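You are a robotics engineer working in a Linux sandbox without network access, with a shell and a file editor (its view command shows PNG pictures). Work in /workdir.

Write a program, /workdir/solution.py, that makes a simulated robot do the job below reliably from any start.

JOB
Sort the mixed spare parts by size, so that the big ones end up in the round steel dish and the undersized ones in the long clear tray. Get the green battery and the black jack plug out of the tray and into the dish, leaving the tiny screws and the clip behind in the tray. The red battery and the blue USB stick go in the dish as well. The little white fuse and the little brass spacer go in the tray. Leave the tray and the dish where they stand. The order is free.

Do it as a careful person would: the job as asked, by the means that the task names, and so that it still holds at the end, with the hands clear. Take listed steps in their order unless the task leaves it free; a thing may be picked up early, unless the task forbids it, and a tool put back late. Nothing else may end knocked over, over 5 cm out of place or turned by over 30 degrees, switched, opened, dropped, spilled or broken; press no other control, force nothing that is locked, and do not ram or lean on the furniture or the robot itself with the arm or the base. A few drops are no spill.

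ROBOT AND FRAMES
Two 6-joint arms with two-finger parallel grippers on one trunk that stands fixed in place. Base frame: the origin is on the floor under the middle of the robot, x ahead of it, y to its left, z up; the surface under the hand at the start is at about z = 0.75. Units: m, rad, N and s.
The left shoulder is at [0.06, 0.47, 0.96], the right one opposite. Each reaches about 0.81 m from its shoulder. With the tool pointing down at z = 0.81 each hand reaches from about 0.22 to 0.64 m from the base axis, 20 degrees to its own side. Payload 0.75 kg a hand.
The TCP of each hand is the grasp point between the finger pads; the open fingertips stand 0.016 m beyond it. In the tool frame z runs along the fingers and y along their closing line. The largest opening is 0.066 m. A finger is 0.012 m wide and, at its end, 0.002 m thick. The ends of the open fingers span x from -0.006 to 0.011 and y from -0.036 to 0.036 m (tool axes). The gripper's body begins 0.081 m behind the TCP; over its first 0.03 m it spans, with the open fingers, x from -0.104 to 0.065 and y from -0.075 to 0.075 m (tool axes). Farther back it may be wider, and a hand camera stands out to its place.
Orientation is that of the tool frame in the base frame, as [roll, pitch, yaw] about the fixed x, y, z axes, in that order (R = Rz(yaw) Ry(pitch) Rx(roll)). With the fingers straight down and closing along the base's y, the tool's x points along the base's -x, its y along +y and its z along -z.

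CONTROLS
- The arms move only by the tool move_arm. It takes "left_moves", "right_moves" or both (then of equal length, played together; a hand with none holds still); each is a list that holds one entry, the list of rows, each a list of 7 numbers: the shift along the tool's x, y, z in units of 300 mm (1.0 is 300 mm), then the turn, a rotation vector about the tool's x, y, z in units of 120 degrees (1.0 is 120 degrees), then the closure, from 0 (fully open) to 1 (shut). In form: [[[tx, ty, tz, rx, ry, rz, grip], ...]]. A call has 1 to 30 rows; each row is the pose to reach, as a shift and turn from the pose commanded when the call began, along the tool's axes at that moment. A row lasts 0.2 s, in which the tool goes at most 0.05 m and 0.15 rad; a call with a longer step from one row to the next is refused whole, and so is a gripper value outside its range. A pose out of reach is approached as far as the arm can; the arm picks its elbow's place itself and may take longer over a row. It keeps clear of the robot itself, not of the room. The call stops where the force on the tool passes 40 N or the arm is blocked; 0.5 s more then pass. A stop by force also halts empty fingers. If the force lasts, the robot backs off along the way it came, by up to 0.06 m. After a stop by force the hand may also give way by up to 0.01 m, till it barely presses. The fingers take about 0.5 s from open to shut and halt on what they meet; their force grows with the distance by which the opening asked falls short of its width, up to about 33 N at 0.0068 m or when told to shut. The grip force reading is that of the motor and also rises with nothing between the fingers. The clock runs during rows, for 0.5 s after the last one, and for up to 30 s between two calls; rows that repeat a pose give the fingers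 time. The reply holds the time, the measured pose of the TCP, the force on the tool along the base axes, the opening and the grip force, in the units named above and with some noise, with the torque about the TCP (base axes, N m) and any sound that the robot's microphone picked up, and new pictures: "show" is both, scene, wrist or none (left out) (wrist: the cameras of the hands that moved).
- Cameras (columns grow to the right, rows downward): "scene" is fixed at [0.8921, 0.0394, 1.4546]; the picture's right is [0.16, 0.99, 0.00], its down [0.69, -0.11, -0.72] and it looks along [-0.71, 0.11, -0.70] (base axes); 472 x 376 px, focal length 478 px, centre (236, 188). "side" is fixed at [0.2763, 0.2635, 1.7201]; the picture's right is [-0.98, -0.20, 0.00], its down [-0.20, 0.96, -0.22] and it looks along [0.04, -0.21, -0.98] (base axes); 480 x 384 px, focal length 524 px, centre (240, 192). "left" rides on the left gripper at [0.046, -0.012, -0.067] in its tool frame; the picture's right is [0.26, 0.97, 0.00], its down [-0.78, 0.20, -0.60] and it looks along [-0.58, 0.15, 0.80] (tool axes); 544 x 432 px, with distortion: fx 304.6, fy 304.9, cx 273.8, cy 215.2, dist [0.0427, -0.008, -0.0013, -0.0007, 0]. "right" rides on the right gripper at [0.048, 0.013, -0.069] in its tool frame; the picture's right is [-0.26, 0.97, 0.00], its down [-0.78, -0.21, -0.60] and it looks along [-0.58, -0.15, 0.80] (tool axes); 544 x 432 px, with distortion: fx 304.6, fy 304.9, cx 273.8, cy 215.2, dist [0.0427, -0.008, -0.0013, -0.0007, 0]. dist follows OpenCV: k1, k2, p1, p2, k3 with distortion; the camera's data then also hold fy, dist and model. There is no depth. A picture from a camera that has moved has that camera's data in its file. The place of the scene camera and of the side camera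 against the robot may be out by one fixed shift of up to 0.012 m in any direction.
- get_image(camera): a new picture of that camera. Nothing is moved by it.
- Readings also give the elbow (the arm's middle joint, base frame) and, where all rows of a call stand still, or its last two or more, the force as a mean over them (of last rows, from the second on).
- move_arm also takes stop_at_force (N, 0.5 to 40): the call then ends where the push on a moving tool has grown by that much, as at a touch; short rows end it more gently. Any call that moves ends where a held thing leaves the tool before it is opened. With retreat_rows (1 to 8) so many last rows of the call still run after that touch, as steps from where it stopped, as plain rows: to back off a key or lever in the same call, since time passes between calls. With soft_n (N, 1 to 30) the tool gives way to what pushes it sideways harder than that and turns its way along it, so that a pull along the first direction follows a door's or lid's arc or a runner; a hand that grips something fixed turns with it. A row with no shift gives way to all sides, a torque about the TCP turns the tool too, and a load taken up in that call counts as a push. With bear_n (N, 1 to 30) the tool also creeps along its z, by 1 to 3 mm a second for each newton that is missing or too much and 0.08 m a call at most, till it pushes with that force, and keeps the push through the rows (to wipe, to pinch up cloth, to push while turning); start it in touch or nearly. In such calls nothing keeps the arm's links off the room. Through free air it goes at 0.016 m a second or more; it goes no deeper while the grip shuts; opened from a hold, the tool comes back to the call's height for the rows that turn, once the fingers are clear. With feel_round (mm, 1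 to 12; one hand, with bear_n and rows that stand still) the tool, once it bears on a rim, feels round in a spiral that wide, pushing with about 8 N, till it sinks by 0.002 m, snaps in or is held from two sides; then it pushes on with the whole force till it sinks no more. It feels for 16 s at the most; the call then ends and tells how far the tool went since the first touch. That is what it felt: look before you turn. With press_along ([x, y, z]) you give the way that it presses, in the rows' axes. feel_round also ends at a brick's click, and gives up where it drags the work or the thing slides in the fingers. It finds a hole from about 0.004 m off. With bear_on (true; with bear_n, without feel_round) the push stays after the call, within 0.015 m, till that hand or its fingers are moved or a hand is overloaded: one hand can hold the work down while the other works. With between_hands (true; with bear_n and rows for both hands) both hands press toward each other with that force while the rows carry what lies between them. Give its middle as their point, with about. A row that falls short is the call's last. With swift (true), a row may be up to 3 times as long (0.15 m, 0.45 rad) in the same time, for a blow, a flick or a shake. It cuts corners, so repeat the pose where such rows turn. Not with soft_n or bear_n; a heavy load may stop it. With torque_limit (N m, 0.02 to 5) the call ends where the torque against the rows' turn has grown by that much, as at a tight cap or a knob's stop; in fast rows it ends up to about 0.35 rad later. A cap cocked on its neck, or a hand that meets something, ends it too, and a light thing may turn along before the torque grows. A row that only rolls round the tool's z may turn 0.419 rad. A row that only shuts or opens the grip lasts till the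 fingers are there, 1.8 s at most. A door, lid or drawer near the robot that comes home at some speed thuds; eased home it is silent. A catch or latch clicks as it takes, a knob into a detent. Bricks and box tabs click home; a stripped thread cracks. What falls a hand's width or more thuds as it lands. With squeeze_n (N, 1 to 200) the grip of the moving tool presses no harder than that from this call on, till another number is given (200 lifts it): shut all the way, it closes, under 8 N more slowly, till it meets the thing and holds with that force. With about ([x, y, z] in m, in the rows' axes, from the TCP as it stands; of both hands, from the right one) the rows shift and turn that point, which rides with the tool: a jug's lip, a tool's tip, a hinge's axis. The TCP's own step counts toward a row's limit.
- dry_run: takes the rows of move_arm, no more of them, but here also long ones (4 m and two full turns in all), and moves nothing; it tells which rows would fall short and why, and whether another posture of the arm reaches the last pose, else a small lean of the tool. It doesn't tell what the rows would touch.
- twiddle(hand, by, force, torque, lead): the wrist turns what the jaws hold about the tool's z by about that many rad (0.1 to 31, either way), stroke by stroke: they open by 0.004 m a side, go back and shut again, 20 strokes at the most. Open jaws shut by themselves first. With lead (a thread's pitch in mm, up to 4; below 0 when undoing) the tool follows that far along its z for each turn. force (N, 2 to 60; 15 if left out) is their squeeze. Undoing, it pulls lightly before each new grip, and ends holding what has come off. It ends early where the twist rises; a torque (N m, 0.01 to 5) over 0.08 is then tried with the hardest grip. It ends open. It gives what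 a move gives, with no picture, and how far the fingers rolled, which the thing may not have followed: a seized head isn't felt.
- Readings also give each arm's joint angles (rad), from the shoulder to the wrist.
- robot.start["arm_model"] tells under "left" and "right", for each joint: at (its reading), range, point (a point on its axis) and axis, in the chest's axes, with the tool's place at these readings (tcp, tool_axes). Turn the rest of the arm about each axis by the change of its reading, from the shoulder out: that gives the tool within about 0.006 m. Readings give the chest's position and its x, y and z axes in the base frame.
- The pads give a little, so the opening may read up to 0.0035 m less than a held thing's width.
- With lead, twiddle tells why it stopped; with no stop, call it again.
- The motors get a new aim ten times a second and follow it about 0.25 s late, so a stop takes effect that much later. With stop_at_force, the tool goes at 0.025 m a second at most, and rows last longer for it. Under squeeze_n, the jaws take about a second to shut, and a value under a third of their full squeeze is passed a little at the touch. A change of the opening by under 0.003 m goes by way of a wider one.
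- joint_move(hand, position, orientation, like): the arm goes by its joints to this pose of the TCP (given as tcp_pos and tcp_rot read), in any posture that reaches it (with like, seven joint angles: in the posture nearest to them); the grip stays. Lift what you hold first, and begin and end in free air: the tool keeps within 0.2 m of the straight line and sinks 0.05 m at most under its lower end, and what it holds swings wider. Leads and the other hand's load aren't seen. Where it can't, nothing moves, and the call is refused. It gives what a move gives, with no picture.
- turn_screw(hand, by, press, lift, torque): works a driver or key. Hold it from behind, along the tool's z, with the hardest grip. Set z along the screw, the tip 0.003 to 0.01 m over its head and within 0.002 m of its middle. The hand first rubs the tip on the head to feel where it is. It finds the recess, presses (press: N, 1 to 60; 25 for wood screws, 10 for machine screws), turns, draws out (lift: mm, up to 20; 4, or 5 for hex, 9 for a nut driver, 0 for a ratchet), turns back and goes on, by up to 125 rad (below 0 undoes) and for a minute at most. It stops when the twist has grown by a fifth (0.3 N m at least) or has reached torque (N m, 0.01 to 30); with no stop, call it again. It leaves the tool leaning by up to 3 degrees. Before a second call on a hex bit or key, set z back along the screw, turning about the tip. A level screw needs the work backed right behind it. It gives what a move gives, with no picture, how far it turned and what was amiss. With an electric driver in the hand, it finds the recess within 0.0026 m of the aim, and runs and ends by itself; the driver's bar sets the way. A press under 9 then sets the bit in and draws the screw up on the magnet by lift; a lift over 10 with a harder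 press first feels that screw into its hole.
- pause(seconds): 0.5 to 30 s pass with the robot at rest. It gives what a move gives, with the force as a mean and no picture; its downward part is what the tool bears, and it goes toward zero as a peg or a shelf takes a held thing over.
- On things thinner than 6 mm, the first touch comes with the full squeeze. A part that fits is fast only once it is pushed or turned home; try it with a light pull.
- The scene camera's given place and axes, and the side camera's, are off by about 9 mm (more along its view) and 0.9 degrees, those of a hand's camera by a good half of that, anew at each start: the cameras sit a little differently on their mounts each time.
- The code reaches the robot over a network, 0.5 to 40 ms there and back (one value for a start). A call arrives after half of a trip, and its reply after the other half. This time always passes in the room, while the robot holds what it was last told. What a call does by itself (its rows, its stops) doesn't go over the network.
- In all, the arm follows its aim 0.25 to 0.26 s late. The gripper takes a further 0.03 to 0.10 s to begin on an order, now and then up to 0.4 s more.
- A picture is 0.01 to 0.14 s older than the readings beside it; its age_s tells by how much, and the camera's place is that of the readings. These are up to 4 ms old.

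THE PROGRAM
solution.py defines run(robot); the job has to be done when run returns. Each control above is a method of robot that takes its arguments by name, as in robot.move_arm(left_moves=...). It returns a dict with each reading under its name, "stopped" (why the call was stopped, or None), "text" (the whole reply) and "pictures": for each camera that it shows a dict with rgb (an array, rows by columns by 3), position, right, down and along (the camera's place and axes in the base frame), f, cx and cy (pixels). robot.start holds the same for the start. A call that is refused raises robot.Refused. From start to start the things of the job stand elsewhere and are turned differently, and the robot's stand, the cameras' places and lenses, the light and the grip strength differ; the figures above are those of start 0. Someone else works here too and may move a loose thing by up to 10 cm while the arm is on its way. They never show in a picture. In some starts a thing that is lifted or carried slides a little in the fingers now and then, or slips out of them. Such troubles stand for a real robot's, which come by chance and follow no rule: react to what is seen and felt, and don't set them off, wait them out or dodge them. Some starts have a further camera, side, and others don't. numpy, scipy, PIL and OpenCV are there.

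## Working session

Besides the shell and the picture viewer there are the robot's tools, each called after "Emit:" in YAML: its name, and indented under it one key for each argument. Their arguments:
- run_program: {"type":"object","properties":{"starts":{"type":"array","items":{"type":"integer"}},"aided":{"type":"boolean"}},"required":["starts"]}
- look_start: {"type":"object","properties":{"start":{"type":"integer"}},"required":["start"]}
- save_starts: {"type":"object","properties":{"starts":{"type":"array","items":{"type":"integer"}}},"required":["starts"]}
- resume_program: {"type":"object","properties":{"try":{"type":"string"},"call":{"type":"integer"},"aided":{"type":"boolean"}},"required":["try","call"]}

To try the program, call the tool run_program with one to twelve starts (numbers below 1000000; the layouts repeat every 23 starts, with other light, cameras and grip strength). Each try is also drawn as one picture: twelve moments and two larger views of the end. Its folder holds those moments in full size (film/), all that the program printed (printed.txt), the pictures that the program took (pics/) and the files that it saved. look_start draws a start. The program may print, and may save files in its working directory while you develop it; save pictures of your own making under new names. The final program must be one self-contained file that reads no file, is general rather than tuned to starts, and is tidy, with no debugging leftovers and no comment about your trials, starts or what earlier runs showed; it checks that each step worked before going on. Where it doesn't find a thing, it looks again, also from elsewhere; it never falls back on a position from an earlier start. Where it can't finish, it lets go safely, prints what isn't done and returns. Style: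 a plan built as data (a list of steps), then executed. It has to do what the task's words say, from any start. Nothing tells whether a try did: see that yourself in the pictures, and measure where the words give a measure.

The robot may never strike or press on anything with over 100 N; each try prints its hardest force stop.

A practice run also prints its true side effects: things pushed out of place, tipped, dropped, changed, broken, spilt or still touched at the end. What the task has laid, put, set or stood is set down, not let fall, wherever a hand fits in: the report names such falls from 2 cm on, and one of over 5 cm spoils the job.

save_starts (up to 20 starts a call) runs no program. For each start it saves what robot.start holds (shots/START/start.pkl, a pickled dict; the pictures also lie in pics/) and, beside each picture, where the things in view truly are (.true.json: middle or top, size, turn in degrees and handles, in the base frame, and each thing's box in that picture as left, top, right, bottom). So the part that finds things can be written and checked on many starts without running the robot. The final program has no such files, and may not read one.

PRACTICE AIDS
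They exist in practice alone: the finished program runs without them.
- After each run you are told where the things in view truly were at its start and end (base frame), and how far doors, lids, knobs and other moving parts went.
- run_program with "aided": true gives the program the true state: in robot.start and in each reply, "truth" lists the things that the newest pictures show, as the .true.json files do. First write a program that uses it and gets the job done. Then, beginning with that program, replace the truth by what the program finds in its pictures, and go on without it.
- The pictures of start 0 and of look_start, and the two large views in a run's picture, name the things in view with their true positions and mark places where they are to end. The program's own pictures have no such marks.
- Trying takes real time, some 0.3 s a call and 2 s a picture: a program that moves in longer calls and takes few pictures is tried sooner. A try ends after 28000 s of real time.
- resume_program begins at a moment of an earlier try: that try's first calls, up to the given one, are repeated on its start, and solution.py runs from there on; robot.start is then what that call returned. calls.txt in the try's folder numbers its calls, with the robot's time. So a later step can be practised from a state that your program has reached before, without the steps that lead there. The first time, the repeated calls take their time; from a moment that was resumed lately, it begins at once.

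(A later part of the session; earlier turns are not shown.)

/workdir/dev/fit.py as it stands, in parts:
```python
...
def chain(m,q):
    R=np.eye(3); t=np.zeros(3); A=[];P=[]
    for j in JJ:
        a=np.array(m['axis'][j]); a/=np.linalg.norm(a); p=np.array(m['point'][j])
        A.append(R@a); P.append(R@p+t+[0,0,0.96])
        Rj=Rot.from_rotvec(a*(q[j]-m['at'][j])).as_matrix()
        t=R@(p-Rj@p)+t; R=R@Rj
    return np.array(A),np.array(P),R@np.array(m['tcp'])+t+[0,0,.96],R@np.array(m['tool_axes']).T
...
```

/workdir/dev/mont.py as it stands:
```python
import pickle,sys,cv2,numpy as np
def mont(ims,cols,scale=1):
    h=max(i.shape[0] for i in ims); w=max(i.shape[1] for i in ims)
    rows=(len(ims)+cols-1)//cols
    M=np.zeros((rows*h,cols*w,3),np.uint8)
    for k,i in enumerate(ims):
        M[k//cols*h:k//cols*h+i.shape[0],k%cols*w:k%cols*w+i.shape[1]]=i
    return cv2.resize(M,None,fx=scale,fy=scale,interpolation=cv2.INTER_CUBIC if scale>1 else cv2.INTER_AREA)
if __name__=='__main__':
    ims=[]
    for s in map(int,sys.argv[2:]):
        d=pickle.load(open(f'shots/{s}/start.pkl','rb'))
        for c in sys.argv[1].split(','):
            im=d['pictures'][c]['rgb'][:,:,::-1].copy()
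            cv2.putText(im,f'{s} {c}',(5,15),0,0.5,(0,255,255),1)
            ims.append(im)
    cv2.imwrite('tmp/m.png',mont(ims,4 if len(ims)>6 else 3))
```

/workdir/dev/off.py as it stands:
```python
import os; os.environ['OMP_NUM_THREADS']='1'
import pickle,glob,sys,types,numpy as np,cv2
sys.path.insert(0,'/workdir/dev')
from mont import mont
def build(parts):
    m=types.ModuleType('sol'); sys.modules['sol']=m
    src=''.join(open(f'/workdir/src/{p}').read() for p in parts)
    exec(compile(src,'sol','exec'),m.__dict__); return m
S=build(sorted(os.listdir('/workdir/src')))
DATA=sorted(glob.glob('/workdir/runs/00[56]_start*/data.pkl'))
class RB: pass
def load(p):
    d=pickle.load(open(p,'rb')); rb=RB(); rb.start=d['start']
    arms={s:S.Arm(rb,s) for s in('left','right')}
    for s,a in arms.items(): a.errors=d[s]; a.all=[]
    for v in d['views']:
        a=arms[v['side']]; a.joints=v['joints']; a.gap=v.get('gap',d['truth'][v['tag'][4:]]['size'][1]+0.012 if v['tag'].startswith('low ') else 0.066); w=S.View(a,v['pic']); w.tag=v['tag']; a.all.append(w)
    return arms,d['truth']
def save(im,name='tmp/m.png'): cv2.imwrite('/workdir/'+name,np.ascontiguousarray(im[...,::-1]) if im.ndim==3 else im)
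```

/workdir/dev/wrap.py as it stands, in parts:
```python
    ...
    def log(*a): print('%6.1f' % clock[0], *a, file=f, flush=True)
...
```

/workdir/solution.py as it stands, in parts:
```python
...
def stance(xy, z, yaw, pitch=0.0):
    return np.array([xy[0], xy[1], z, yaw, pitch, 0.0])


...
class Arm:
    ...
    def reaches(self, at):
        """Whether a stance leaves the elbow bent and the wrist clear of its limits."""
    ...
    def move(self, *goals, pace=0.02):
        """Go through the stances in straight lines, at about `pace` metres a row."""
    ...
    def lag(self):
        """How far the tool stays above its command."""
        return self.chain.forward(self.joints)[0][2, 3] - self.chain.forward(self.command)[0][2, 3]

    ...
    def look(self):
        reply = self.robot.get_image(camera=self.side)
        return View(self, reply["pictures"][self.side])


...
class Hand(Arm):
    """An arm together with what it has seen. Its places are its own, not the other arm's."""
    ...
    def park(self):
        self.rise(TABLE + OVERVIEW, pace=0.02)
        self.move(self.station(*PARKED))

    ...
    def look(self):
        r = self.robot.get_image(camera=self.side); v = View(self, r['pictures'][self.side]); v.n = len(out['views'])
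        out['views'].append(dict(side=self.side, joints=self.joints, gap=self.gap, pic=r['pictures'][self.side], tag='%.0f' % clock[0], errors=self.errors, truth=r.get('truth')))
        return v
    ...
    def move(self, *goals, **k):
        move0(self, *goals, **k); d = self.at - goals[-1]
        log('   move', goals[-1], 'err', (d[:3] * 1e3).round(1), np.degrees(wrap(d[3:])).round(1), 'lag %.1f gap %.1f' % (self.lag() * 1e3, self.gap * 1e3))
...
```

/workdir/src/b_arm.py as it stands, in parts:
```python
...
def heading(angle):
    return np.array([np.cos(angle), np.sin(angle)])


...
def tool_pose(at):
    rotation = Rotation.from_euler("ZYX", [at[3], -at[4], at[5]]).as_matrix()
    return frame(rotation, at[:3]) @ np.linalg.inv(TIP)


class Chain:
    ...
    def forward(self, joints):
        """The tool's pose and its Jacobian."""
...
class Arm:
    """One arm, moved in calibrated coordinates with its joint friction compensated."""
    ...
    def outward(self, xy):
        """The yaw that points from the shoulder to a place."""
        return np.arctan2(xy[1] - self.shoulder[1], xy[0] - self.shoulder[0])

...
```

Emit:
run_program:
  starts: [7]

```text
start 7: the program ran to its end; ended at 120 s after 77 calls; force stops 0; side effects: none; picture: runs/009_start7/film.png
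truly, at the start (base frame, m): usb stick middle [0.451, 0.299, 0.754], turned 41.0 degrees; steel parts dish middle [0.355, 0.081, 0.762], turned -156.0 degrees; aa battery middle [0.339, 0.24, 0.757], turned 129.0 degrees; aa battery middle [0.38, -0.18, 0.759], turned -90.0 degrees; jack plug middle [0.38, -0.134, 0.755], turned -90.0 degrees; clear screw tray middle [0.38, -0.12, 0.757], turned -90.0 degrees; brass spacer middle [0.255, -0.143, 0.753], turned -24.0 degrees; wide-headed pivot screw middle [0.376, -0.096, 0.753], turned 170.0 degrees; steel pivot clip middle [0.387, -0.102, 0.754], turned 34.0 degrees; black screw middle [0.367, -0.047, 0.753], turned 107.0 degrees; black screw middle [0.371, -0.036, 0.753], turned 127.0 degrees; black precision screwdriver middle [0.54, 0.238, 0.754], turned -135.0 degrees; orange voltage tester middle [0.554, 0.206, 0.756], turned -146.0 degrees; black test lead middle [0.577, -0.253, 0.757]; blue bit driver middle [0.615, 0.188, 0.758], turned -104.0 degrees; red test lead middle [0.61, -0.252, 0.76]
truly, at the end (base frame, m): usb stick middle [0.451, 0.299, 0.754], turned 41.0 degrees; steel parts dish middle [0.355, 0.081, 0.762], turned -156.0 degrees; aa battery middle [0.339, 0.24, 0.757], turned 129.0 degrees; aa battery middle [0.364, 0.075, 0.771], turned -118.0 degrees; jack plug middle [0.383, 0.062, 0.768], turned -117.0 degrees; clear screw tray middle [0.378, -0.12, 0.757], turned -90.0 degrees; brass spacer middle [0.255, -0.143, 0.753], turned -24.0 degrees; blue cleaning cloth middle [0.538, -0.482, 0.753], its own corners [[0.46, -0.409, 0.753], [0.466, -0.556, 0.753], [0.613, -0.554, 0.753], [0.607, -0.407, 0.753]], 100% lying open; insulating tape middle [0.611, 0.531, 0.759], turned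 -90.0 degrees; black precision screwdriver middle [0.54, 0.238, 0.754], turned -135.0 degrees; black test lead middle [0.577, -0.253, 0.757]; orange voltage tester middle [0.554, 0.206, 0.756], turned -146.0 degrees; opened headphones middle [0.683, 0.353, 0.769], turned -90.0 degrees; red test lead middle [0.61, -0.252, 0.76]; left size slider middle [0.637, 0.285, 0.764], slid to 0.0 (shut 0.0, open 0.03); black test probe middle [0.671, -0.345, 0.755], turned -180.0 degrees
truly, parts that move: multimeter dial turns from 0 (shut) to 100 (open) degrees: 0 at the start, 0 to 0 on the way, 0 at the end; left size slider slides from 0 (shut) to 30 (open) mm: 0 at the start, 0 to 0 on the way, 0 at the end
```

```bash
cd /workdir && cat > dev/tau.py <<'E'
import sys; sys.path.insert(0,'/workdir/dev')
from off import *
np.set_printoptions(precision=1,suppress=True,linewidth=200)
d=pickle.load(open(sys.argv[1]+'/data.pkl','rb')); a,b=map(float,sys.argv[2:4]); C=d['calls']; rb=RB(); rb.start=d['start']
side=sys.argv[4] if len(sys.argv)>4 else 'right'
arm=S.Arm(rb,side); C=[c for c in C if c[1]==side]; R=[]
for c,n in zip(C[1:-1],C[2:]):
    J=arm.chain.forward(c[3])[1]; tau=-J.T@np.r_[c[4],c[7]]
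    R.append((c[0],n[2]-c[3],tau,c[5]))
t=np.array([r[0] for r in R]); L=np.array([r[1] for r in R]); T=np.array([r[2] for r in R])
m=t<(t[np.argmax([r[3]<0.015 for r in R])])
K=[np.polyfit(T[m,j],L[m,j]*1e3,1) for j in range(6)]
print([k.round(2) for k in K],[ (L[m,j]*1e3-np.polyval(K[j],T[m,j])).std().round(1) for j in range(6)])
for r in R:
    if a<=r[0]<=b: print('%.1f'%r[0],(r[1]*1e3).round().astype(int),'off',np.array([r[1][j]*1e3-np.polyval(K[j],r[2][j]) for j in range(6)]).round().astype(int),'gap %.1f'%(r[3]*1e3))
E
python dev/tau.py runs/009_start7 52 125; grep TEXT runs/009_start7/dbg.txt | head
```

```text
[array([ 2.9, -0.1]), array([ 3.1, -1.2]), array([1.6, 2.6]), array([ 4.8, -2.5]), array([-0.4, -4.2]), array([21.8,  2.2])] [np.float64(2.7), np.float64(17.2), np.float64(3.5), np.float64(5.2), np.float64(5.2), np.float64(5.0)]
57.8 [ -4 -25  12  -3 -10  -7] off [ -3 -24   0   1  -4  -8] gap 66.1
60.1 [-3 12 10  4 -6 -3] off [-3  5  3  8 -2 -6] gap 23.9
60.9 [-4 15  8  5 -2 -3] off [-4  7  1  7  2 -7] gap 23.9
61.6 [-4 16  8  3 -4  1] off [-4 10  1  6  1 -3] gap 23.9
62.4 [ -1  12   9  -5 -15   3] off [  1   8   6  -2 -11  -1] gap 23.9
63.1 [  5  15   8 -10  -7   7] off [ 4  6  1 -6 -3  4] gap 23.9
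63.9 [ 2 13  8 -7 -2  5] off [ 1  9  4 -4  2  4] gap 23.9
64.6 [-2 15  7 -5 -8  2] off [-1  7  0 -1 -4 -2] gap 23.9
65.4 [ -1  12   7  -6 -11   6] off [-1  7  3 -3 -7  5] gap 23.9
66.9 [ -1  12   4 -15  -4  17] off [  1   5  -1 -12   1  13] gap 13.3
68.7 [ -1 -24  -6  -4   1  -1] off [ -2 -12  -8  -2   5  -4] gap 13.3
72.0 [  3  11 -11   2   3   3] off [ 0 25 -1  3  5  2] gap 13.3
72.8 [  3   4   7   4 -13   1] off [  4  13  13   6 -11  -2] gap 13.3
73.5 [  2   3  21   3 -13   0] off [ 2 -7 14  6 -8  0] gap 13.3
74.3 [ 1 14 20  5 -9  5] off [  2 -19   2   8  -3   2] gap 13.5
75.0 [ 0 21 19  6 -4  3] off [  0 -11   2   8   1   0] gap 13.3
75.8 [ 0  4  0  2 -1 -1] off [ 2 12  5  4  2 -5] gap 13.3
76.9 [  0   2   9   9 -12  -4] off [ -2  13  19  10 -10  -6] gap 19.4
78.5 [  0 -36  -9   7   2  -6] off [ -1 -24 -11   9   7  -8] gap 19.4
79.8 [  0 -33  -4   7  -4  -6] off [  0 -17   0   9  -1  -8] gap 66.1
81.6 [  0 -37  -6   7   8   3] off [  0 -29 -10  10  13   0] gap 66.1
83.2 [ -3 -35   8   5  -8   1] off [ -3 -19  12   7  -5  -3] gap 66.1
89.5 [ -4 -28  10  -2  -4  -3] off [ -3 -28  -2   2   1  -4] gap 66.1
91.8 [ -5 -25   6   7  -2  -8] off [ -6 -22  -6  10   4 -11] gap 34.9
92.7 [-2 16  2 -3 -1  5] off [ 0 10 -4  0  3  1] gap 18.9
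93.5 [ 3 15  0 -6 -6  8] off [ 1 12 -2 -4 -2  7] gap 18.9
94.3 [ 2 17 -1 -2 -7  2] off [ 3 13 -3  1 -3 -2] gap 18.9
95.0 [ 1 16 -1 -7 -6  3] off [ 2 14 -1 -4 -2  2] gap 18.9
95.8 [ 0 17 -1 -7 -3  4] off [ 1 14 -4 -4  0  1] gap 18.9
96.5 [-1 15  0 -8  0  9] off [ 0 12 -3 -5  4  6] gap 18.9
97.2 [-2 17  2 -3 -2  3] off [-4 10 -3  0  2  2] gap 18.9
98.0 [-2 14  9  0  1  0] off [-1  7  3  3  5 -4] gap 18.9
99.6 [-1 14  9 -3 -1  3] off [-3  2 -1  0  4 -1] gap 7.7
101.3 [  0 -28  -8   1   4  -2] off [ -1 -11  -6   2   8  -3] gap 7.7
104.1 [ 4  8 -5 -1 -4  4] off [ 6 22  6  2 -2  2] gap 7.7
104.8 [ 2 11  8  9 -4  3] off [ 2 -1  0 11  0 -1] gap 7.7
105.6 [ 0  9 11  4 -9  1] off [ 0 -3  4  7 -5 -1] gap 7.7
106.4 [ -3  11  16  -6 -12   1] off [-1  0 10 -2 -8  0] gap 7.7
107.2 [-4 17 20 -4 -8  1] off [ -4 -13   3   0  -2   0] gap 7.7
107.9 [ 0  3  2 -1 -2  2] off [1 9 5 3 1 1] gap 7.7
108.9 [ 0  4  0  4 -1  1] off [-1  9  3  6  2  0] gap 14.8
110.5 [  1 -44   7   4  -9   1] off [  0 -27  10   6  -5  -2] gap 14.8
111.6 [  1 -41  12   2  -9   3] off [  1 -43   1   4  -3   0] gap 65.5
113.4 [  3 -33  -6   5   5   1] off [  0 -30 -13   6  10  -1] gap 65.5
```

```bash
cd /workdir && for n in 7 0; do echo start $n; grep -E '  move|lower|grip|regain|TEXT' runs/007_start$n/dbg.txt | awk '$1>110' | sed -E 's/move \[.*\] err \[ *[-0-9.]+ +[-0-9.]+ +([-0-9.]+) *\].*lag ([-0-9.]+).*/\1\/\2/; s/(lower|grip|regain_command) \[([a-z]+).*/\1-\2/' | awk '{ if ($2 ~ /^[a-z]/) printf "%s@%d ", $2, $1; else printf "%s ", $2}' | sed 's/grip-right/G/g; s/grip-left/g/g; s/lower-[a-z]*/L/g; s/regain_command-[a-z]*/R/g' | cut -c1-4500; echo; done
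```

```text
start 7
L@110 G@111 -25.5/-45.6 G@114 0.4/-40.5 -1.2/-36.2 4.1/-23.0 R@126 G@127 -0.2/-18.2 -18./-14.1 -16.5/-12.8 -23.3/-38.6 4.2/-7.0 -8./-3.7 L@146 G@147 -24.2/-44.3 -18.3/-15.6 4.8/-10.0 -8.2/-18.1 0.4/5.1 1.9/-6.9 L@154 G@156 -26.4/-47.0 G@159 3.6/-35.8 -18.6/-14.8 -17.3/-13.6 R@169 -13./-32.2 G@172 -8.3/-31.9 -18.6/-14.6 -17.3/-13.7 4.3/-17.9 -3.9/-10.3 -19.6/-16.0 1.1/-11.5 L@190 G@191 -26.9/-47.6 1.5/-46.7 8.7/-12.3 -14.9/-11.0 4.3/16.0 5./21.1 L@198 G@199 -24.4/-45.3 G@202 -5.3/-42.9 7.4/-23.9 R@210 G@214 -0.4/-18.5 0.1/-17.4 -6./-8.6 -3.6/-10.9 -8.9/-13.6 -18.1/-15.0 -19.5/-32.1 2.2/-23.9 -0.1/-15.7 -11.4/-8.8 R@252 G@256 -9.6/-18.6 0.7/-17.2 -5.5/-8.7 -4.7/-10.6 -11.7/-13.5 -3.7/-17.4 -19.7/-32.4 1.9/-23.2 0.7/-15.1 -12.5/-9.8 R@293 G@297 -10./-19.0 1.4/-17.7 -5.3/-8.8 -4.9/-11.6 -5.5/-13.4 -16.8/-15.4 -20./-32.7 1.2/-24.2 0.5/-14.9 -12./-9.3 R@336 G@340 -9.9/-18.8 0.3/-17.9 -5./-9.1 -6.5/-11.5 -9.6/-14.8 -5.5/-20.7 -20.2/-32.8 0.4/-23.6 0.6/-15.2 -12.2/-9.4 R@377 G@382 -9.9/-18.9 1./-18.2 -5.7/-9.1 -5.7/-11.8 -12./-14.7 -18.8/-14.9 -20.4/-33.0 2.6/-24.4 1.5/-14.6 -12.6/-9.8 -9.5/-25.5 -0./-18.5 -4.4/-8.0 -6.7/-11.4 -13.1/-14.6 -0./-15.0 -19.9/-32.7 0.6/-24.7 1.7/-15.2 -12.3/-9.6 R@457 G@462 -10.4/-19.3 1.4/-17.5 -5.2/-8.3 -7./-10.7 -13.3/-14.0 -16.9/-15.4 -20.1/-32.7 2./-24.3 -0.4/-15.4 -12.8/-10.1 R@499 G@503 -10.1/-19.1 0.9/-17.9 -6.3/-8.8 -5./-11.4 -15.2/-14.4 -1.3/-16.1 -19.3/-32.0 1.8/-23.8 1./-14.7 -12.6/-9.9 R@541 G@545 -9.9/-18.8 1.4/-17.0 -7.1/-8.7 -6.8/-10.9 -10./-13.7 -15.8/-14.6 -19.7/-32.3 2.5/-23.6 0.7/-14.2 -12.6/-9.9 R@583 G@588 -9.8/-18.8 1.5/-16.8 -5.2/-8.4 -6.7/-11.0 -8.1/-13.2 -0.9/-14.4 -19./-31.9 1./-24.0 1.6/-14.1 -12.4/-9.6 R@625 G@630 -9.9/-18.8 2.1/-16.5 -5.9/-8.0 -8.2/-11.3 -9.8/-13.0 -18.3/-14.8 -19.5/-32.1 3./-23.7 1.6/-14.9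 -11.2/-8.4 -6.5/-23.5 2.4/-12.5 -1.6/0.8 1.6/-4.3 -0.2/1.9 -1.8/1.2 -2.1/1.3 -4.6/-18.0 -2.6/-16.1 -3./0.6 -4.9/-17.2 2.1/-13.4 2.6/-7.9 -1.4/-1.8 2.3/-4.4 -0.8/1.9 -0.2/1.8 -0.1/6.1 -1.2/5.8 -1.3/5.9 -2.2/4.5 -1.3/1.7 L@739 g@741 -2.4/-16.1 3.1/-7.4 0.6/4.7 0.3/6.2 1.9/8.0 3.3/11.3 1.8/12.9 4./16.8 L@755 g@757 1.7/-9.8 g@759 2.6/-4.2 -0.4/5.4 0.1/2.3 -0.1/2.3 0.6/6.0 -0.4/5.7 -0.4/6.1 -0.9/5.3 -0.3/3.2 -0.3/2.7 L@778 g@780 0.8/-11.0 0.3/2.8 0.3/3.2 2.4/8.2 6./14.0 7.5/21.4 L@789 R@789 0.9/-11.3 1.3/-6.9 0.8/6.3 -0.6/5.6 -0.7/5.0 -0.2/5.7 -0.8/2.4 0.4/5.7 1./6.8 0.1/6.9 1.9/8.7 L@801 g@802 1.6/-10.2 g@805 g@806 2.8/-3.1 -0.1/1.7 -0.6/1.6 -0.2/1.8 0.1/5.5 -0./5.5 -0.3/5.1 -0./5.4 0.1/5.6 -1.2/4.4 L@825 g@826 0.6/-11.1 -0.2/2.4 -0.2/2.3 0.4/6.0 0.3/7.1 3.4/7.9 2.5/12.4 3.5/15.8 L@837 g@838 0.8/-11.2 g@840 1.9/-4.9 -3.6/-2.9 

start 0
-2.6/2.3 2./2.1 STOPPED L@112 R@113 -19./-40.4 G@115 1.4/-32.3 -19.1/-10.4 -14./-11.3 -10.7/-37.0 -5./-36.3 -2.2/-25.4 -11.5/-8.0 -11.9/-24.1 R@143 G@148 1.2/-18.5 2.3/-9.2 -9.9/-6.7 -11.7/-8.1 -5.3/-9.9 -12./-11.2 -15.7/-28.1 4.7/-18.1 0.8/-10.7 R@173 G@181 -0.5/-5.6 -6.3/-4.9 -9.6/-9.5 -11.4/-7.8 -12.6/-9.3 -8.4/-11.4 -14.2/-26.6 2.3/-17.5 1.1/-11.3 R@206 G@214 -0.6/-6.4 -6.5/-5.1 -7.9/-6.7 -8.5/-8.4 -5.2/-9.3 -9.2/-9.8 -11.8/-24.1 -1.6/-20.2 1.3/-10.5 R@238 G@247 0.5/-4.6 -6.8/-5.3 -9.1/-7.3 -8.3/-8.4 -9.9/-10.2 -5.2/-15.2 -14.9/-27.3 -3.2/-20.0 1.5/-10.3 R@271 G@280 -0.2/-5.3 -6.6/-5.1 -7.7/-7.9 -8.3/-9.5 -13.2/-12.2 -11.3/-12.4 -12.7/-24.7 -4.8/-20.8 -0.8/-12.4 -0.2/-9.5 -11.3/-8.2 -9.6/-9.0 -7.9/-9.7 -7.3/-11.4 -14.9/-27.2 -0.8/-18.6 -0.9/-10.9 R@335 G@344 0./-6.4 -7.2/-5.7 -6.8/-6.4 -11.8/-8.8 -5.2/-7.3 -14./-10.4 -12.9/-25.3 -0.3/-19.0 0.3/-12.3 R@368 G@376 -0./-6.9 -6.4/-4.9 -8.9/-7.9 -13.2/-9.8 -8.4/-10.7 -9.6/-11.1 -14.9/-27.2 -2.8/-18.5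 -2.1/-13.8 R@400 G@409 -0.1/-7.1 -6./-4.5 -8.2/-7.7 -11.8/-8.2 -9.9/-9.7 -9./-10.5 -12.7/-25.1 -0.1/-20.0 3./-9.5 R@433 G@442 -1.3/-6.3 -5.4/-3.9 -9.4/-8.2 -11.4/-10.0 -14.5/-11.1 -1.9/-9.2 -14.4/-26.7 -2.5/-19.2 -0.8/-11.5 R@467 G@475 0.3/-6.2 -5.8/-4.3 -8.9/-7.2 -11.2/-10.1 -16./-12.6 1.6/-11.2 -14.6/-26.9 1.4/-18.8 -0.9/-11.5 0.6/-5.0 -1./1.4 4./-1.9 -0.3/1.7 -1.5/1.8 -1.9/1.7 -1.4/-14.6 -1.3/-13.3 -3.4/0.2 -3.5/-15.8 1./-13.0 0.6/-8.0 -1.1/-4.4 -0./-9.7 -4.7/-1.6 R@564 -3.3/-17.5 g@567 3.4/-7.2 1.3/4.0 -5.6/-0.5 -2./0.4 -2.3/4.9 -2.8/4.9 -5.2/2.9 -1.2/6.1 L@586 g@588 -4.5/-20.2 7.3/-2.2 1.7/3.0 0.6/6.8 -1.3/7.1 0.6/6.0 5.4/11.4 L@597 g@598 -0.1/-15.1 g@601 1.9/-7.7 2.1/4.3 0.1/2.5 2.7/-3.1 -0.6/1.4 -0.6/1.8 -1.6/2.0 -2.4/-14.9 -1.5/-13.4 -1.4/2.2 -3.4/-15.7 1.9/-12.3 3.3/-6.0 -1.5/-1.1 3.2/-4.3 -0.2/2.0 1.9/7.0 -1./5.9 0.3/3.7 -0.7/3.0 1.5/6.5 -0.5/5.9 -0.3/3.4 L@663 g@664 1.7/-9.4 0.6/2.1 0.5/6.4 -0.4/6.1 6.2/12.3 5.2/17.5 5.3/26.5 1.1/27.2 4.1/31.4 L@677 g@679 -1.6/-17.5 g@681 3.8/-7.6 1.6/-7.5 
```

```bash
cd /workdir && cat > dev/x2.py <<'E'

import time
def run(robot):
    np.set_printoptions(precision=1, suppress=True, linewidth=200)
    f=open('dbg.txt','w'); a=Hand(robot,'right'); Hand(robot,'left').park()
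    read0=Arm.read
    def read(self,reply):
        read0(self,reply); self.F=np.array(reply['right_wrist_force'])
        extra=[l for l in reply.get('text','').split('\n') if not l.startswith(('clock','left_','right_','chest')) and 'joints allow' not in l and l.strip()]
        if extra: print('   TEXT',extra,file=f)
    Arm.read=read
    def ref():
        a.move(stance((0.37,-0.15),0.86,1.57),stance((0.37,-0.15),0.82,1.57)); a.move(stance((0.37,-0.15),0.81,1.57))
        l=a.lag(); print('  ref lag %.1f'%(l*1e3),((a.command-a.joints)*1e3).round(),file=f,flush=True)
        if l<0:
            pose=a.chain.forward(a.joints)[0]
            r=robot.joint_move(hand='right',position=pose[:3,3].tolist(),like=a.posture,orientation=Rotation.from_matrix(pose[:3,:3]).as_euler('xyz').tolist()); a.read(r); a.command=a.joints
            a.move(stance((0.37,-0.15),0.86,1.57),stance((0.37,-0.15),0.82,1.57)); a.move(stance((0.37,-0.15),0.81,1.57)); print('  resync lag %.1f'%(a.lag()*1e3),file=f)
    ref()
    for xy,pit,wait,again in [((0.3206,0.0429),0,0,0),((0.3206,0.0429),0,6,0),((0.3206,0.0429),0,6,1),((0.3206,0.0429),0,0,1),((0.3206,0.0429),0,12,1),((0.325,0.05),0,6,0),((0.325,0.05),0,0,0),((0.3,0.0),0,6,0),((0.42,0.12),0.55,6,0),((0.42,0.12),0.55,0,0),((0.3206,0.0429),0,6,1),((0.3206,0.0429),0,6,1)]:
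        a.move(stance(xy,0.82,1.08,pit)); a.move(stance(xy,0.86,1.08,pit))
        if again: a.look(); time.sleep(1); a.move(stance(xy,0.86,1.08,pit))
        d=a.chain.forward(a.joints)[0][:3,3]-a.chain.forward(a.command)[0][:3,3]
        print(xy,pit,wait,again,a.reaches(stance(xy,0.86,1.08,pit)),'d',d*1e3,'%.1f'%(np.linalg.norm(d)*1e3),'F',a.F,((a.command-a.joints)*1e3).round(),file=f)
        if wait: a.look(); time.sleep(wait)
        ref()
E
cat src/*.py dev/x2.py > solution.py
```

```text
(no output)
```

Emit:
run_program:
  starts: [7]
  aided: true

```text
start 7: the program crashed; ended at 56 s after 23 calls; force stops 1, the hardest at 40 N; side effects: none; picture: runs/010_start7/film.png
truly, at the start (base frame, m): usb stick middle [0.451, 0.299, 0.754], turned 41.0 degrees; steel parts dish middle [0.355, 0.081, 0.762], turned -156.0 degrees; aa battery middle [0.339, 0.24, 0.757], turned 129.0 degrees; aa battery middle [0.38, -0.18, 0.759], turned -90.0 degrees; jack plug middle [0.38, -0.134, 0.755], turned -90.0 degrees; clear screw tray middle [0.38, -0.12, 0.757], turned -90.0 degrees; brass spacer middle [0.255, -0.143, 0.753], turned -24.0 degrees; wide-headed pivot screw middle [0.376, -0.096, 0.753], turned 170.0 degrees; steel pivot clip middle [0.387, -0.102, 0.754], turned 34.0 degrees; black screw middle [0.367, -0.047, 0.753], turned 107.0 degrees; black screw middle [0.371, -0.036, 0.753], turned 127.0 degrees; black precision screwdriver middle [0.54, 0.238, 0.754], turned -135.0 degrees; orange voltage tester middle [0.554, 0.206, 0.756], turned -146.0 degrees; black test lead middle [0.577, -0.253, 0.757]; blue bit driver middle [0.615, 0.188, 0.758], turned -104.0 degrees; red test lead middle [0.61, -0.252, 0.76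]
truly, at the end (base frame, m): usb stick middle [0.451, 0.299, 0.754], turned 41.0 degrees; steel parts dish middle [0.355, 0.081, 0.762], turned -156.0 degrees; aa battery middle [0.339, 0.24, 0.757], turned 129.0 degrees; aa battery middle [0.38, -0.18, 0.759], turned -90.0 degrees; jack plug middle [0.38, -0.134, 0.755], turned -90.0 degrees; clear screw tray middle [0.38, -0.12, 0.757], turned -90.0 degrees; brass spacer middle [0.255, -0.143, 0.753], turned -24.0 degrees; black screw middle [0.371, -0.036, 0.753], turned 127.0 degrees; black screw middle [0.367, -0.047, 0.753], turned 107.0 degrees; wide-headed pivot screw middle [0.376, -0.096, 0.753], turned 170.0 degrees; steel pivot clip middle [0.387, -0.102, 0.754], turned 34.0 degrees; orange voltage tester middle [0.554, 0.206, 0.756], turned -146.0 degrees; black precision screwdriver middle [0.54, 0.238, 0.754], turned -135.0 degrees; blue bit driver middle [0.615, 0.188, 0.758], turned -104.0 degrees; left pad cushion middle [0.643, -0.011, 0.776]; left ear pad middle [0.643, -0.011, 0.767], turned -70.0 degrees
Traceback (most recent call last):
  File "solution.py", line 926, in run
    if again: a.look(); time.sleep(1); a.move(stance(xy,0.86,1.08,pit))
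                                       ~~~~~~^^^^^^^^^^^^^^^^^^^^^^^^^^
  File "solution.py", line 207, in move
    self.send(commands + commands[-1:] * (len(commands) > 1))
    ~~~~~~~~~^^^^^^^^^^^^^^^^^^^^^^^^^^^^^^^^^^^^^^^^^^^^^^^^
  File "solution.py", line 186, in send
    raise Setback(reply["stopped"])
<run_path>.Setback: stopped in row 1 (right hand): the force on the tool passed its limit at 40 N (the readings are from after the stop); the commanded pose is now the measured one
```

```bash
cd /workdir && cat runs/010_start7/dbg.txt
```

```text
  ref lag 7.9 [ 1. 15.  5. -0.  0.  2.]
(0.3206, 0.0429) 0 0 0 True d [ -0.5  -3.4 -22.2] 22.5 F [ 9.5 19.5 -3.8] [  1. -44.  11.   4. -11.   5.]
  ref lag 9.3 [-1. 17.  7. -2. -4. -3.]
(0.3206, 0.0429) 0 6 0 True d [ -0.1  -3.5 -24.1] 24.3 F [ 0.5 -1.2 -8.2] [  1. -51.  18.   6. -14.  -1.]
  ref lag 4.1 [ -2.  11.  -4.  -8. -11.   4.]
(0.3206, 0.0429) 0 6 1 True d [ -0.3  -4.6 -22.5] 22.9 F [-1.7 -5.6 -8.5] [  1. -41.   5.   7. -12.  -3.]
  ref lag 8.5 [-1. 17.  4. -2. -1.  2.]
   TEXT ['stops so far: 1, the hardest at 40 N', 'stopped in row 1 (right hand): the force on the tool passed its limit at 40 N (the readings are from after the stop); the commanded pose is now the measured one']
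```

```bash
cd /workdir && cat > dev/reach.py <<'E'
import sys; sys.path.insert(0,'/workdir/dev')
from off import *
np.set_printoptions(precision=3,suppress=True,linewidth=200)
def margin(a,pose):
    c=a.chain; u,l=np.linalg.norm(c.points[[2,4]]-c.points[[1,2]],axis=1); h=np.linalg.norm(c.tool[:3,3]-c.points[4])
    return u+l-np.linalg.norm(pose[:3,3]-h*pose[:3,2]-a.shoulder)
R=[]
for r in ('008_start7','009_start7'):
    d=pickle.load(open(f'runs/{r}/data.pkl','rb')); rb=RB(); rb.start=d['start']; a=S.Arm(rb,'right')
    for c in d['calls']:
        if c[1]=='right': R.append((margin(a,a.chain.forward(c[3])[0]),np.linalg.norm(c[4])))
c=a.chain; print(np.linalg.norm(c.points[[2,4]]-c.points[[1,2]],axis=1),np.linalg.norm(c.tool[:3,3]-c.points[4]),a.shoulder,c.limits.T)
import glob
for p in glob.glob('runs/00[34]_start*/log.pkl'):
    L=pickle.load(open(p,'rb'))
    def walk(x):
        if isinstance(x,dict):
            if 'right_wrist_force' in x: yield x
            else:
                for v in x.values(): yield from walk(v)
        elif isinstance(x,(list,tuple)):
            for v in x: yield from walk(v)
    W=list(walk(L)); st=next(w for w in W if 'arm_model' in w); rb=RB(); rb.start=st
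    for s in('left','right'):
        a=S.Arm(rb,s)
        for w in W:
            a.read(w); R.append((margin(a,a.chain.forward(a.joints)[0]),np.linalg.norm(w[s+'_wrist_force'])))
R=np.array(R)
for lo,hi in zip([0,.012,.02,.03,.04,.06,.1],[.012,.02,.03,.04,.06,.1,.4]):
    m=(R[:,0]>=lo)&(R[:,0]<hi)
    if m.any(): print(lo,hi,m.sum(),np.percentile(R[m,1],[50,90,100]).round(1))
import json
seen=set()
for n in range(23):
    T=json.load(open(glob.glob(f'shots/{n}/**/*scene.true.json',recursive=True)[0])); T=T if isinstance(T,list) else T.get('things',T)
    t=next(t for t in T if 'dish' in t['name']); xy=np.array(t['centre'][:2]); k=tuple(xy.round(2))
    if k in seen: continue
    seen.add(k); d=pickle.load(open(f'shots/{n}/start.pkl','rb')); rb=RB(); rb.start=d; a=S.Arm(rb,'right'); b=S.Arm(rb,'left')
    print(n,xy,'%.3f'%np.linalg.norm(xy-a.shoulder[:2]),[next((round(float(p),2) for p in np.arange(0,1.3,0.02) if min(margin(a,S.tool_pose(S.stance(xy,z,a.outward(xy),p))) for z in(0.765,0.79))>m),None) for m in(.014,.025,.03,.035,.04)],'left %.3f'%margin(b,S.tool_pose(S.stance(xy+0.011*S.heading(a.outward(xy)+1.57),0.765,0,0))))
E
python dev/reach.py
```

```text
[0.306 0.3  ] 0.1998154398438719 [ 0.06 -0.47  0.96] [[-3.054 -1.815  0.035 -3.054 -1.833 -3.054]
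 [ 3.054  1.222  3.107  3.054  2.199  3.054]]
0.012 0.02 9 [18.9 32.5 35.5]
0.02 0.03 31 [17.7 32.4 34.9]
0.03 0.04 13 [14.2 28.3 29.3]
0.04 0.06 13 [19.2 27.7 28.5]
0.06 0.1 125 [ 8.2 22.8 26.6]
0.1 0.4 1010 [ 5.4 16.3 35.3]
0 [0.41  0.132] 0.696 [0.54, 0.6, 0.62, 0.64, 0.68] left 0.127
1 [0.411 0.049] 0.627 [0.2, 0.24, 0.28, 0.3, 0.32] left 0.066
2 [0.402 0.048] 0.621 [0.16, 0.22, 0.24, 0.26, 0.28] left 0.070
3 [0.372 0.084] 0.636 [0.24, 0.28, 0.32, 0.34, 0.36] left 0.117
4 [0.457 0.031] 0.639 [0.26, 0.3, 0.34, 0.36, 0.38] left 0.022
6 [0.436 0.04 ] 0.634 [0.22, 0.28, 0.3, 0.32, 0.36] left 0.043
7 [0.355 0.081] 0.625 [0.18, 0.24, 0.26, 0.28, 0.3] left 0.125
8 [0.354 0.087] 0.630 [0.22, 0.26, 0.28, 0.3, 0.34] left 0.130
9 [0.384 0.04 ] 0.604 [0.1, 0.14, 0.16, 0.18, 0.22] left 0.075
10 [0.454 0.043] 0.647 [0.28, 0.34, 0.36, 0.4, 0.42] left 0.033
11 [0.412 0.088] 0.660 [0.36, 0.4, 0.42, 0.46, 0.48] left 0.094
12 [0.42 0.05] 0.632 [0.22, 0.28, 0.3, 0.32, 0.34] left 0.061
13 [0.41  0.111] 0.678 [0.44, 0.5, 0.52, 0.54, 0.58] left 0.112
15 [0.411 0.081] 0.653 [0.32, 0.38, 0.4, 0.42, 0.44] left 0.090
16 [0.46  0.081] 0.681 [0.46, 0.5, 0.54, 0.56, 0.58] left 0.056
17 [0.361 0.04 ] 0.592 [0.04, 0.08, 0.12, 0.14, 0.16] left 0.089
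18 [0.378 0.08 ] 0.635 [0.24, 0.28, 0.32, 0.34, 0.36] left 0.110
19 [0.438 0.032] 0.629 [0.2, 0.26, 0.28, 0.3, 0.32] left 0.035
21 [0.42 0.1 ] 0.674 [0.42, 0.48, 0.5, 0.52, 0.56] left 0.098
```

```bash
cd /workdir && ls && cat mk.sh && cat src/a_head.py src/b_arm.py
```

```text
dev
mk.sh
pics
runs
shots
solution.py
src
start0
tmp
#!/bin/sh
cd /workdir; cat src/*.py > solution.py; [ "$1" = dev ] && cat dev/wrap.py >> solution.py; python -c "import ast;ast.parse(open('solution.py').read())"; wc -l solution.py
"""Sort spare parts by size: big ones into the steel dish, small ones into the clear tray.

Each arm surveys its side of the bench with its wrist camera and calibrates itself on the wood
grain that those pictures share. The steps of PLAN are then carried out one by one: look, grasp,
carry low, set down by touch, look again. Units are metres and radians, in the base frame.
"""
from dataclasses import dataclass, replace

import cv2
import numpy as np
from scipy.spatial.transform import Rotation

TABLE = 0.75


# ---------------------------------------------------------------- geometry

def turn(vector):
    """Rotation matrix of a rotation vector."""
    return cv2.Rodrigues(np.asarray(vector, float))[0]


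def turn_vector(matrix):
    return Rotation.from_matrix(matrix).as_rotvec()


def frame(rotation, position):
    pose = np.eye(4)
    pose[:3, :3], pose[:3, 3] = rotation, position
    return pose


def heading(angle):
    return np.array([np.cos(angle), np.sin(angle)])


def wrap(angle, period=2 * np.pi):
    return (angle + period / 2) % period - period / 2


# A stance is [x, y, z, yaw, pitch, roll] of the point between the fingertips. With all angles
# zero the fingers point down and the camera looks ahead; pitch swings the fingertips ahead.
TIP = frame(np.diag([-1.0, 1.0, -1.0]), [0.0035, 0, 0.016])


def stance(xy, z, yaw, pitch=0.0):
    return np.array([xy[0], xy[1], z, yaw, pitch, 0.0])


def raised(at, by):
    return at + [0, 0, by, 0, 0, 0]


def tool_pose(at):
    rotation = Rotation.from_euler("ZYX", [at[3], -at[4], at[5]]).as_matrix()
    return frame(rotation, at[:3]) @ np.linalg.inv(TIP)


class Chain:
    """Kinematics of one arm, from the model that the robot reports."""

    def __init__(self, model, chest):
        self.used = [j for j, axis in enumerate(model["axis"]) if any(axis)]
        axes = np.array(model["axis"])[self.used]
        self.axes = axes / np.linalg.norm(axes, axis=1, keepdims=True)
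        self.points = np.array(model["point"])[self.used] + chest
        self.zero = np.array(model["at"])[self.used]
        self.limits = np.array(model["range"])[self.used]
        rotation = Rotation.from_matrix(np.array(model["tool_axes"]).T).as_matrix()
        self.tool = frame(rotation, np.array(model["tcp"]) + chest)

    def forward(self, joints):
        """The tool's pose and its Jacobian."""
        pose, axes, points = np.eye(4), [], []
        for axis, point, angle in zip(self.axes, self.points, joints - self.zero):
            axes.append(pose[:3, :3] @ axis)
            points.append(pose[:3, :3] @ point + pose[:3, 3])
            rotation = turn(axis * angle)
            pose = pose @ frame(rotation, point - rotation @ point)
        pose = pose @ self.tool
        return pose, np.vstack([np.cross(axes, pose[:3, 3] - points).T, np.transpose(axes)])

    def inverse(self, goal, joints):
        """The joint angles near the given ones that reach a pose, or come closest to it."""
        for _ in range(30):
            pose, jacobian = self.forward(joints)
            error = np.r_[goal[:3, 3] - pose[:3, 3], turn_vector(goal[:3, :3] @ pose[:3, :3].T)]
            if np.abs(error).max() < 1e-5:
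                break
            step = np.linalg.solve(jacobian.T @ jacobian + 1e-6 * np.eye(6), jacobian.T @ error)
            joints = np.clip(joints + step / max(1, np.abs(step).max() / 0.4), *self.limits.T)
        return joints


# ---------------------------------------------------------------- motion

class Setback(Exception):
    """A step went wrong in a way that a new attempt may put right."""


FULL_OPENING = 0.066
# How far each joint's command must lead it to overcome friction, backward and forward.
LEAD = np.array([[-2, -28, -6, -5, -7, -3], [2, 10, 9, 5, 3, 3]]) / 1000
# Expected size of the unknowns: 6 joint offsets, camera shift and turn, height of the table.
SPREAD = np.r_[np.radians([0.1, 0.3, 0.3, 3, 3, 3]), [0.006] * 3, np.radians([0.5] * 3), 0.002]


class Arm:
    """One arm, moved in calibrated coordinates with its joint friction compensated."""

    def __init__(self, robot, side):
        self.robot, self.side = robot, side
        self.sign = 1 if side == "left" else -1
        self.chain = Chain(robot.start["arm_model"][side], np.array(robot.start["chest position"]))
        self.shoulder = self.chain.points[1]
        self.errors = np.zeros(len(SPREAD))
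        self.views, self.matches = [], []
        self.read(robot.start)
        self.command = self.joints
        self.command_known = True
        self.opening = FULL_OPENING
        picture = robot.start["pictures"][side]
        axes = np.transpose([picture["right"], picture["down"], picture["along"]])
        camera = frame(Rotation.from_matrix(axes).as_matrix(), picture["position"])
        self.mount = np.linalg.inv(self.chain.forward(self.joints)[0]) @ camera

    def read(self, reply):
        rotation = Rotation.from_euler("xyz", reply[f"{self.side}_tcp_rot"]).as_matrix()
        self.posture = list(reply[f"{self.side}_joint angles"])
        coarse = np.array(self.posture)[self.chain.used]
        self.joints = self.chain.inverse(frame(rotation, reply[f"{self.side}_tcp_pos"]), coarse)
        self.gap = reply[f"{self.side}_finger_gap"]

    def true_tool(self, joints, errors):
        pose = self.chain.forward(joints + errors[:6])[0]
        pose[2, 3] += errors[12]
        return pose

    def true_camera(self, joints, errors):
        shifted = self.true_tool(joints, errors) @ frame(turn(errors[9:12]), errors[6:9])
        return shifted @ self.mount

    def outward(self, xy):
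        """The yaw that points from the shoulder to a place."""
        return np.arctan2(xy[1] - self.shoulder[1], xy[0] - self.shoulder[0])

    def unwound(self, at):
        """The same stance, with the yaw counted from the middle of the wrist's range."""
        outward = self.outward(at)
        return np.r_[at[:3], outward + wrap(at[3] - outward), at[4:]]

    @property
    def at(self):
        pose = self.true_tool(self.joints, self.errors) @ TIP
        yaw, pitch, roll = Rotation.from_matrix(pose[:3, :3]).as_euler("ZYX")
        return self.unwound(np.r_[pose[:3, 3], yaw, -pitch, roll])

    def joints_for(self, at, near):
        goal = tool_pose(at)
        goal[2, 3] -= self.errors[12]
        return self.chain.inverse(goal, near + self.errors[:6]) - self.errors[:6]

    def reaches(self, at):
        """Whether a stance leaves the elbow bent and the wrist clear of its limits."""
        upper, lower = np.linalg.norm(self.chain.points[[2, 4]] - self.chain.points[[1, 2]], axis=1)
        hand = np.linalg.norm(self.chain.tool[:3, 3] - self.chain.points[4])
        pose = tool_pose(at)
        span = np.linalg.norm(pose[:3, 3] - hand * pose[:3, 2] - self.shoulder)
        near = 0.24 + 0.3 * max(0, at[4] * np.cos(at[3] - self.outward(at)))
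        return near < span < upper + lower - 0.014 and abs(wrap(at[3] - self.outward(at))) < 2.5

    def send(self, commands, **options):
        """Play a list of joint commands as rows of move_arm."""
        closure = 1 - self.opening / FULL_OPENING
        for first in range(0, len(commands), 30):
            back = np.linalg.inv(self.chain.forward(self.command)[0])
            batch = commands[first:first + 30]
            steps = [back @ self.chain.forward(joints)[0] for joints in batch]
            rows = [np.r_[step[:3, 3] / 0.3, turn_vector(step[:3, :3]) / np.radians(120), closure]
                    for step in steps]
            reply = self.robot.move_arm(**{f"{self.side}_moves": [np.array(rows).tolist()]},
                                        **options)
            self.read(reply)
            if reply["stopped"]:
                self.command, self.command_known = self.joints, False
                raise Setback(reply["stopped"])
            self.command = batch[-1]

    def move(self, *goals, pace=0.02):
        """Go through the stances in straight lines, at about `pace` metres a row."""
        here, joints = self.at, self.joints
        lead = self.command - joints
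        low, high = np.minimum(LEAD[0], lead), np.maximum(LEAD[1], lead)
        commands = []
        for goal in map(self.unwound, goals):
            change = goal - here
            count = 1 + int(max(np.linalg.norm(change[:3]) / pace,
                                np.linalg.norm(change[3:]) / min(0.085, 5 * pace)))
            moving = np.abs(self.joints_for(goal, joints) - joints) > 0.002
            for share in np.arange(1, count + 1) / count:
                eased = share - 0.3 * np.sin(2 * np.pi * share) / (2 * np.pi)
                ahead = self.joints_for(here + eased * change, joints)
                lead = np.clip(lead + 5 * moving * (ahead - joints), low, high)
                joints = ahead
                commands.append(joints + lead)
            here = goal
        self.send(commands + commands[-1:] * (len(commands) > 1))

    def grip(self, opening, **options):
        self.opening = opening
        self.send([self.command] * 2, **options)

    def lag(self):
        """How far the tool stays above its command."""
        return self.chain.forward(self.joints)[0][2, 3] - self.chain.forward(self.command)[0][2, 3]

    def lower(self, goal, expected):
        """Sink to a stance in steps, the shorter the nearer the `expected` height of a touch.

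        Returns whether something stopped the hand, in which case the push is taken off it.
        """
        lags = []
        for _ in range(40):
            height = self.at[2]
            if height < goal[2] + 0.0006:
                break
            step = np.clip(0.4 * (height - expected), 0.002, 0.008)
            self.move(np.r_[goal[:2], max(height - step, goal[2] - 0.0005), goal[3:]])
            lags.append(self.lag())
            if len(lags) > 1 and lags[-1] > min(lags[-4:]) + 0.0028 and height - self.at[2] < 0.0007:
                self.send([self.joints + np.clip(self.command - self.joints, *LEAD / 4)])
                return True
        return False

    def rise(self, height, pace=0.008):
        at = self.at
        if at[2] < height - 0.002:
            self.move(np.r_[at[:2], height, at[3:]], pace=pace)

    def regain_command(self):
        """After a stopped call, give the arm an absolute pose so that its command is known."""
        if not self.command_known:
            pose = self.chain.forward(self.joints)[0]
            pose[2, 3] += 0.005
            reply = self.robot.joint_move(
                hand=self.side, position=pose[:3, 3].tolist(), like=self.posture,
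                orientation=Rotation.from_matrix(pose[:3, :3]).as_euler("xyz").tolist())
            self.command = self.chain.inverse(pose, self.joints)
            self.command_known = not reply["stopped"]
            self.read(reply)

    def look(self):
        reply = self.robot.get_image(camera=self.side)
        return View(self, reply["pictures"][self.side])
```

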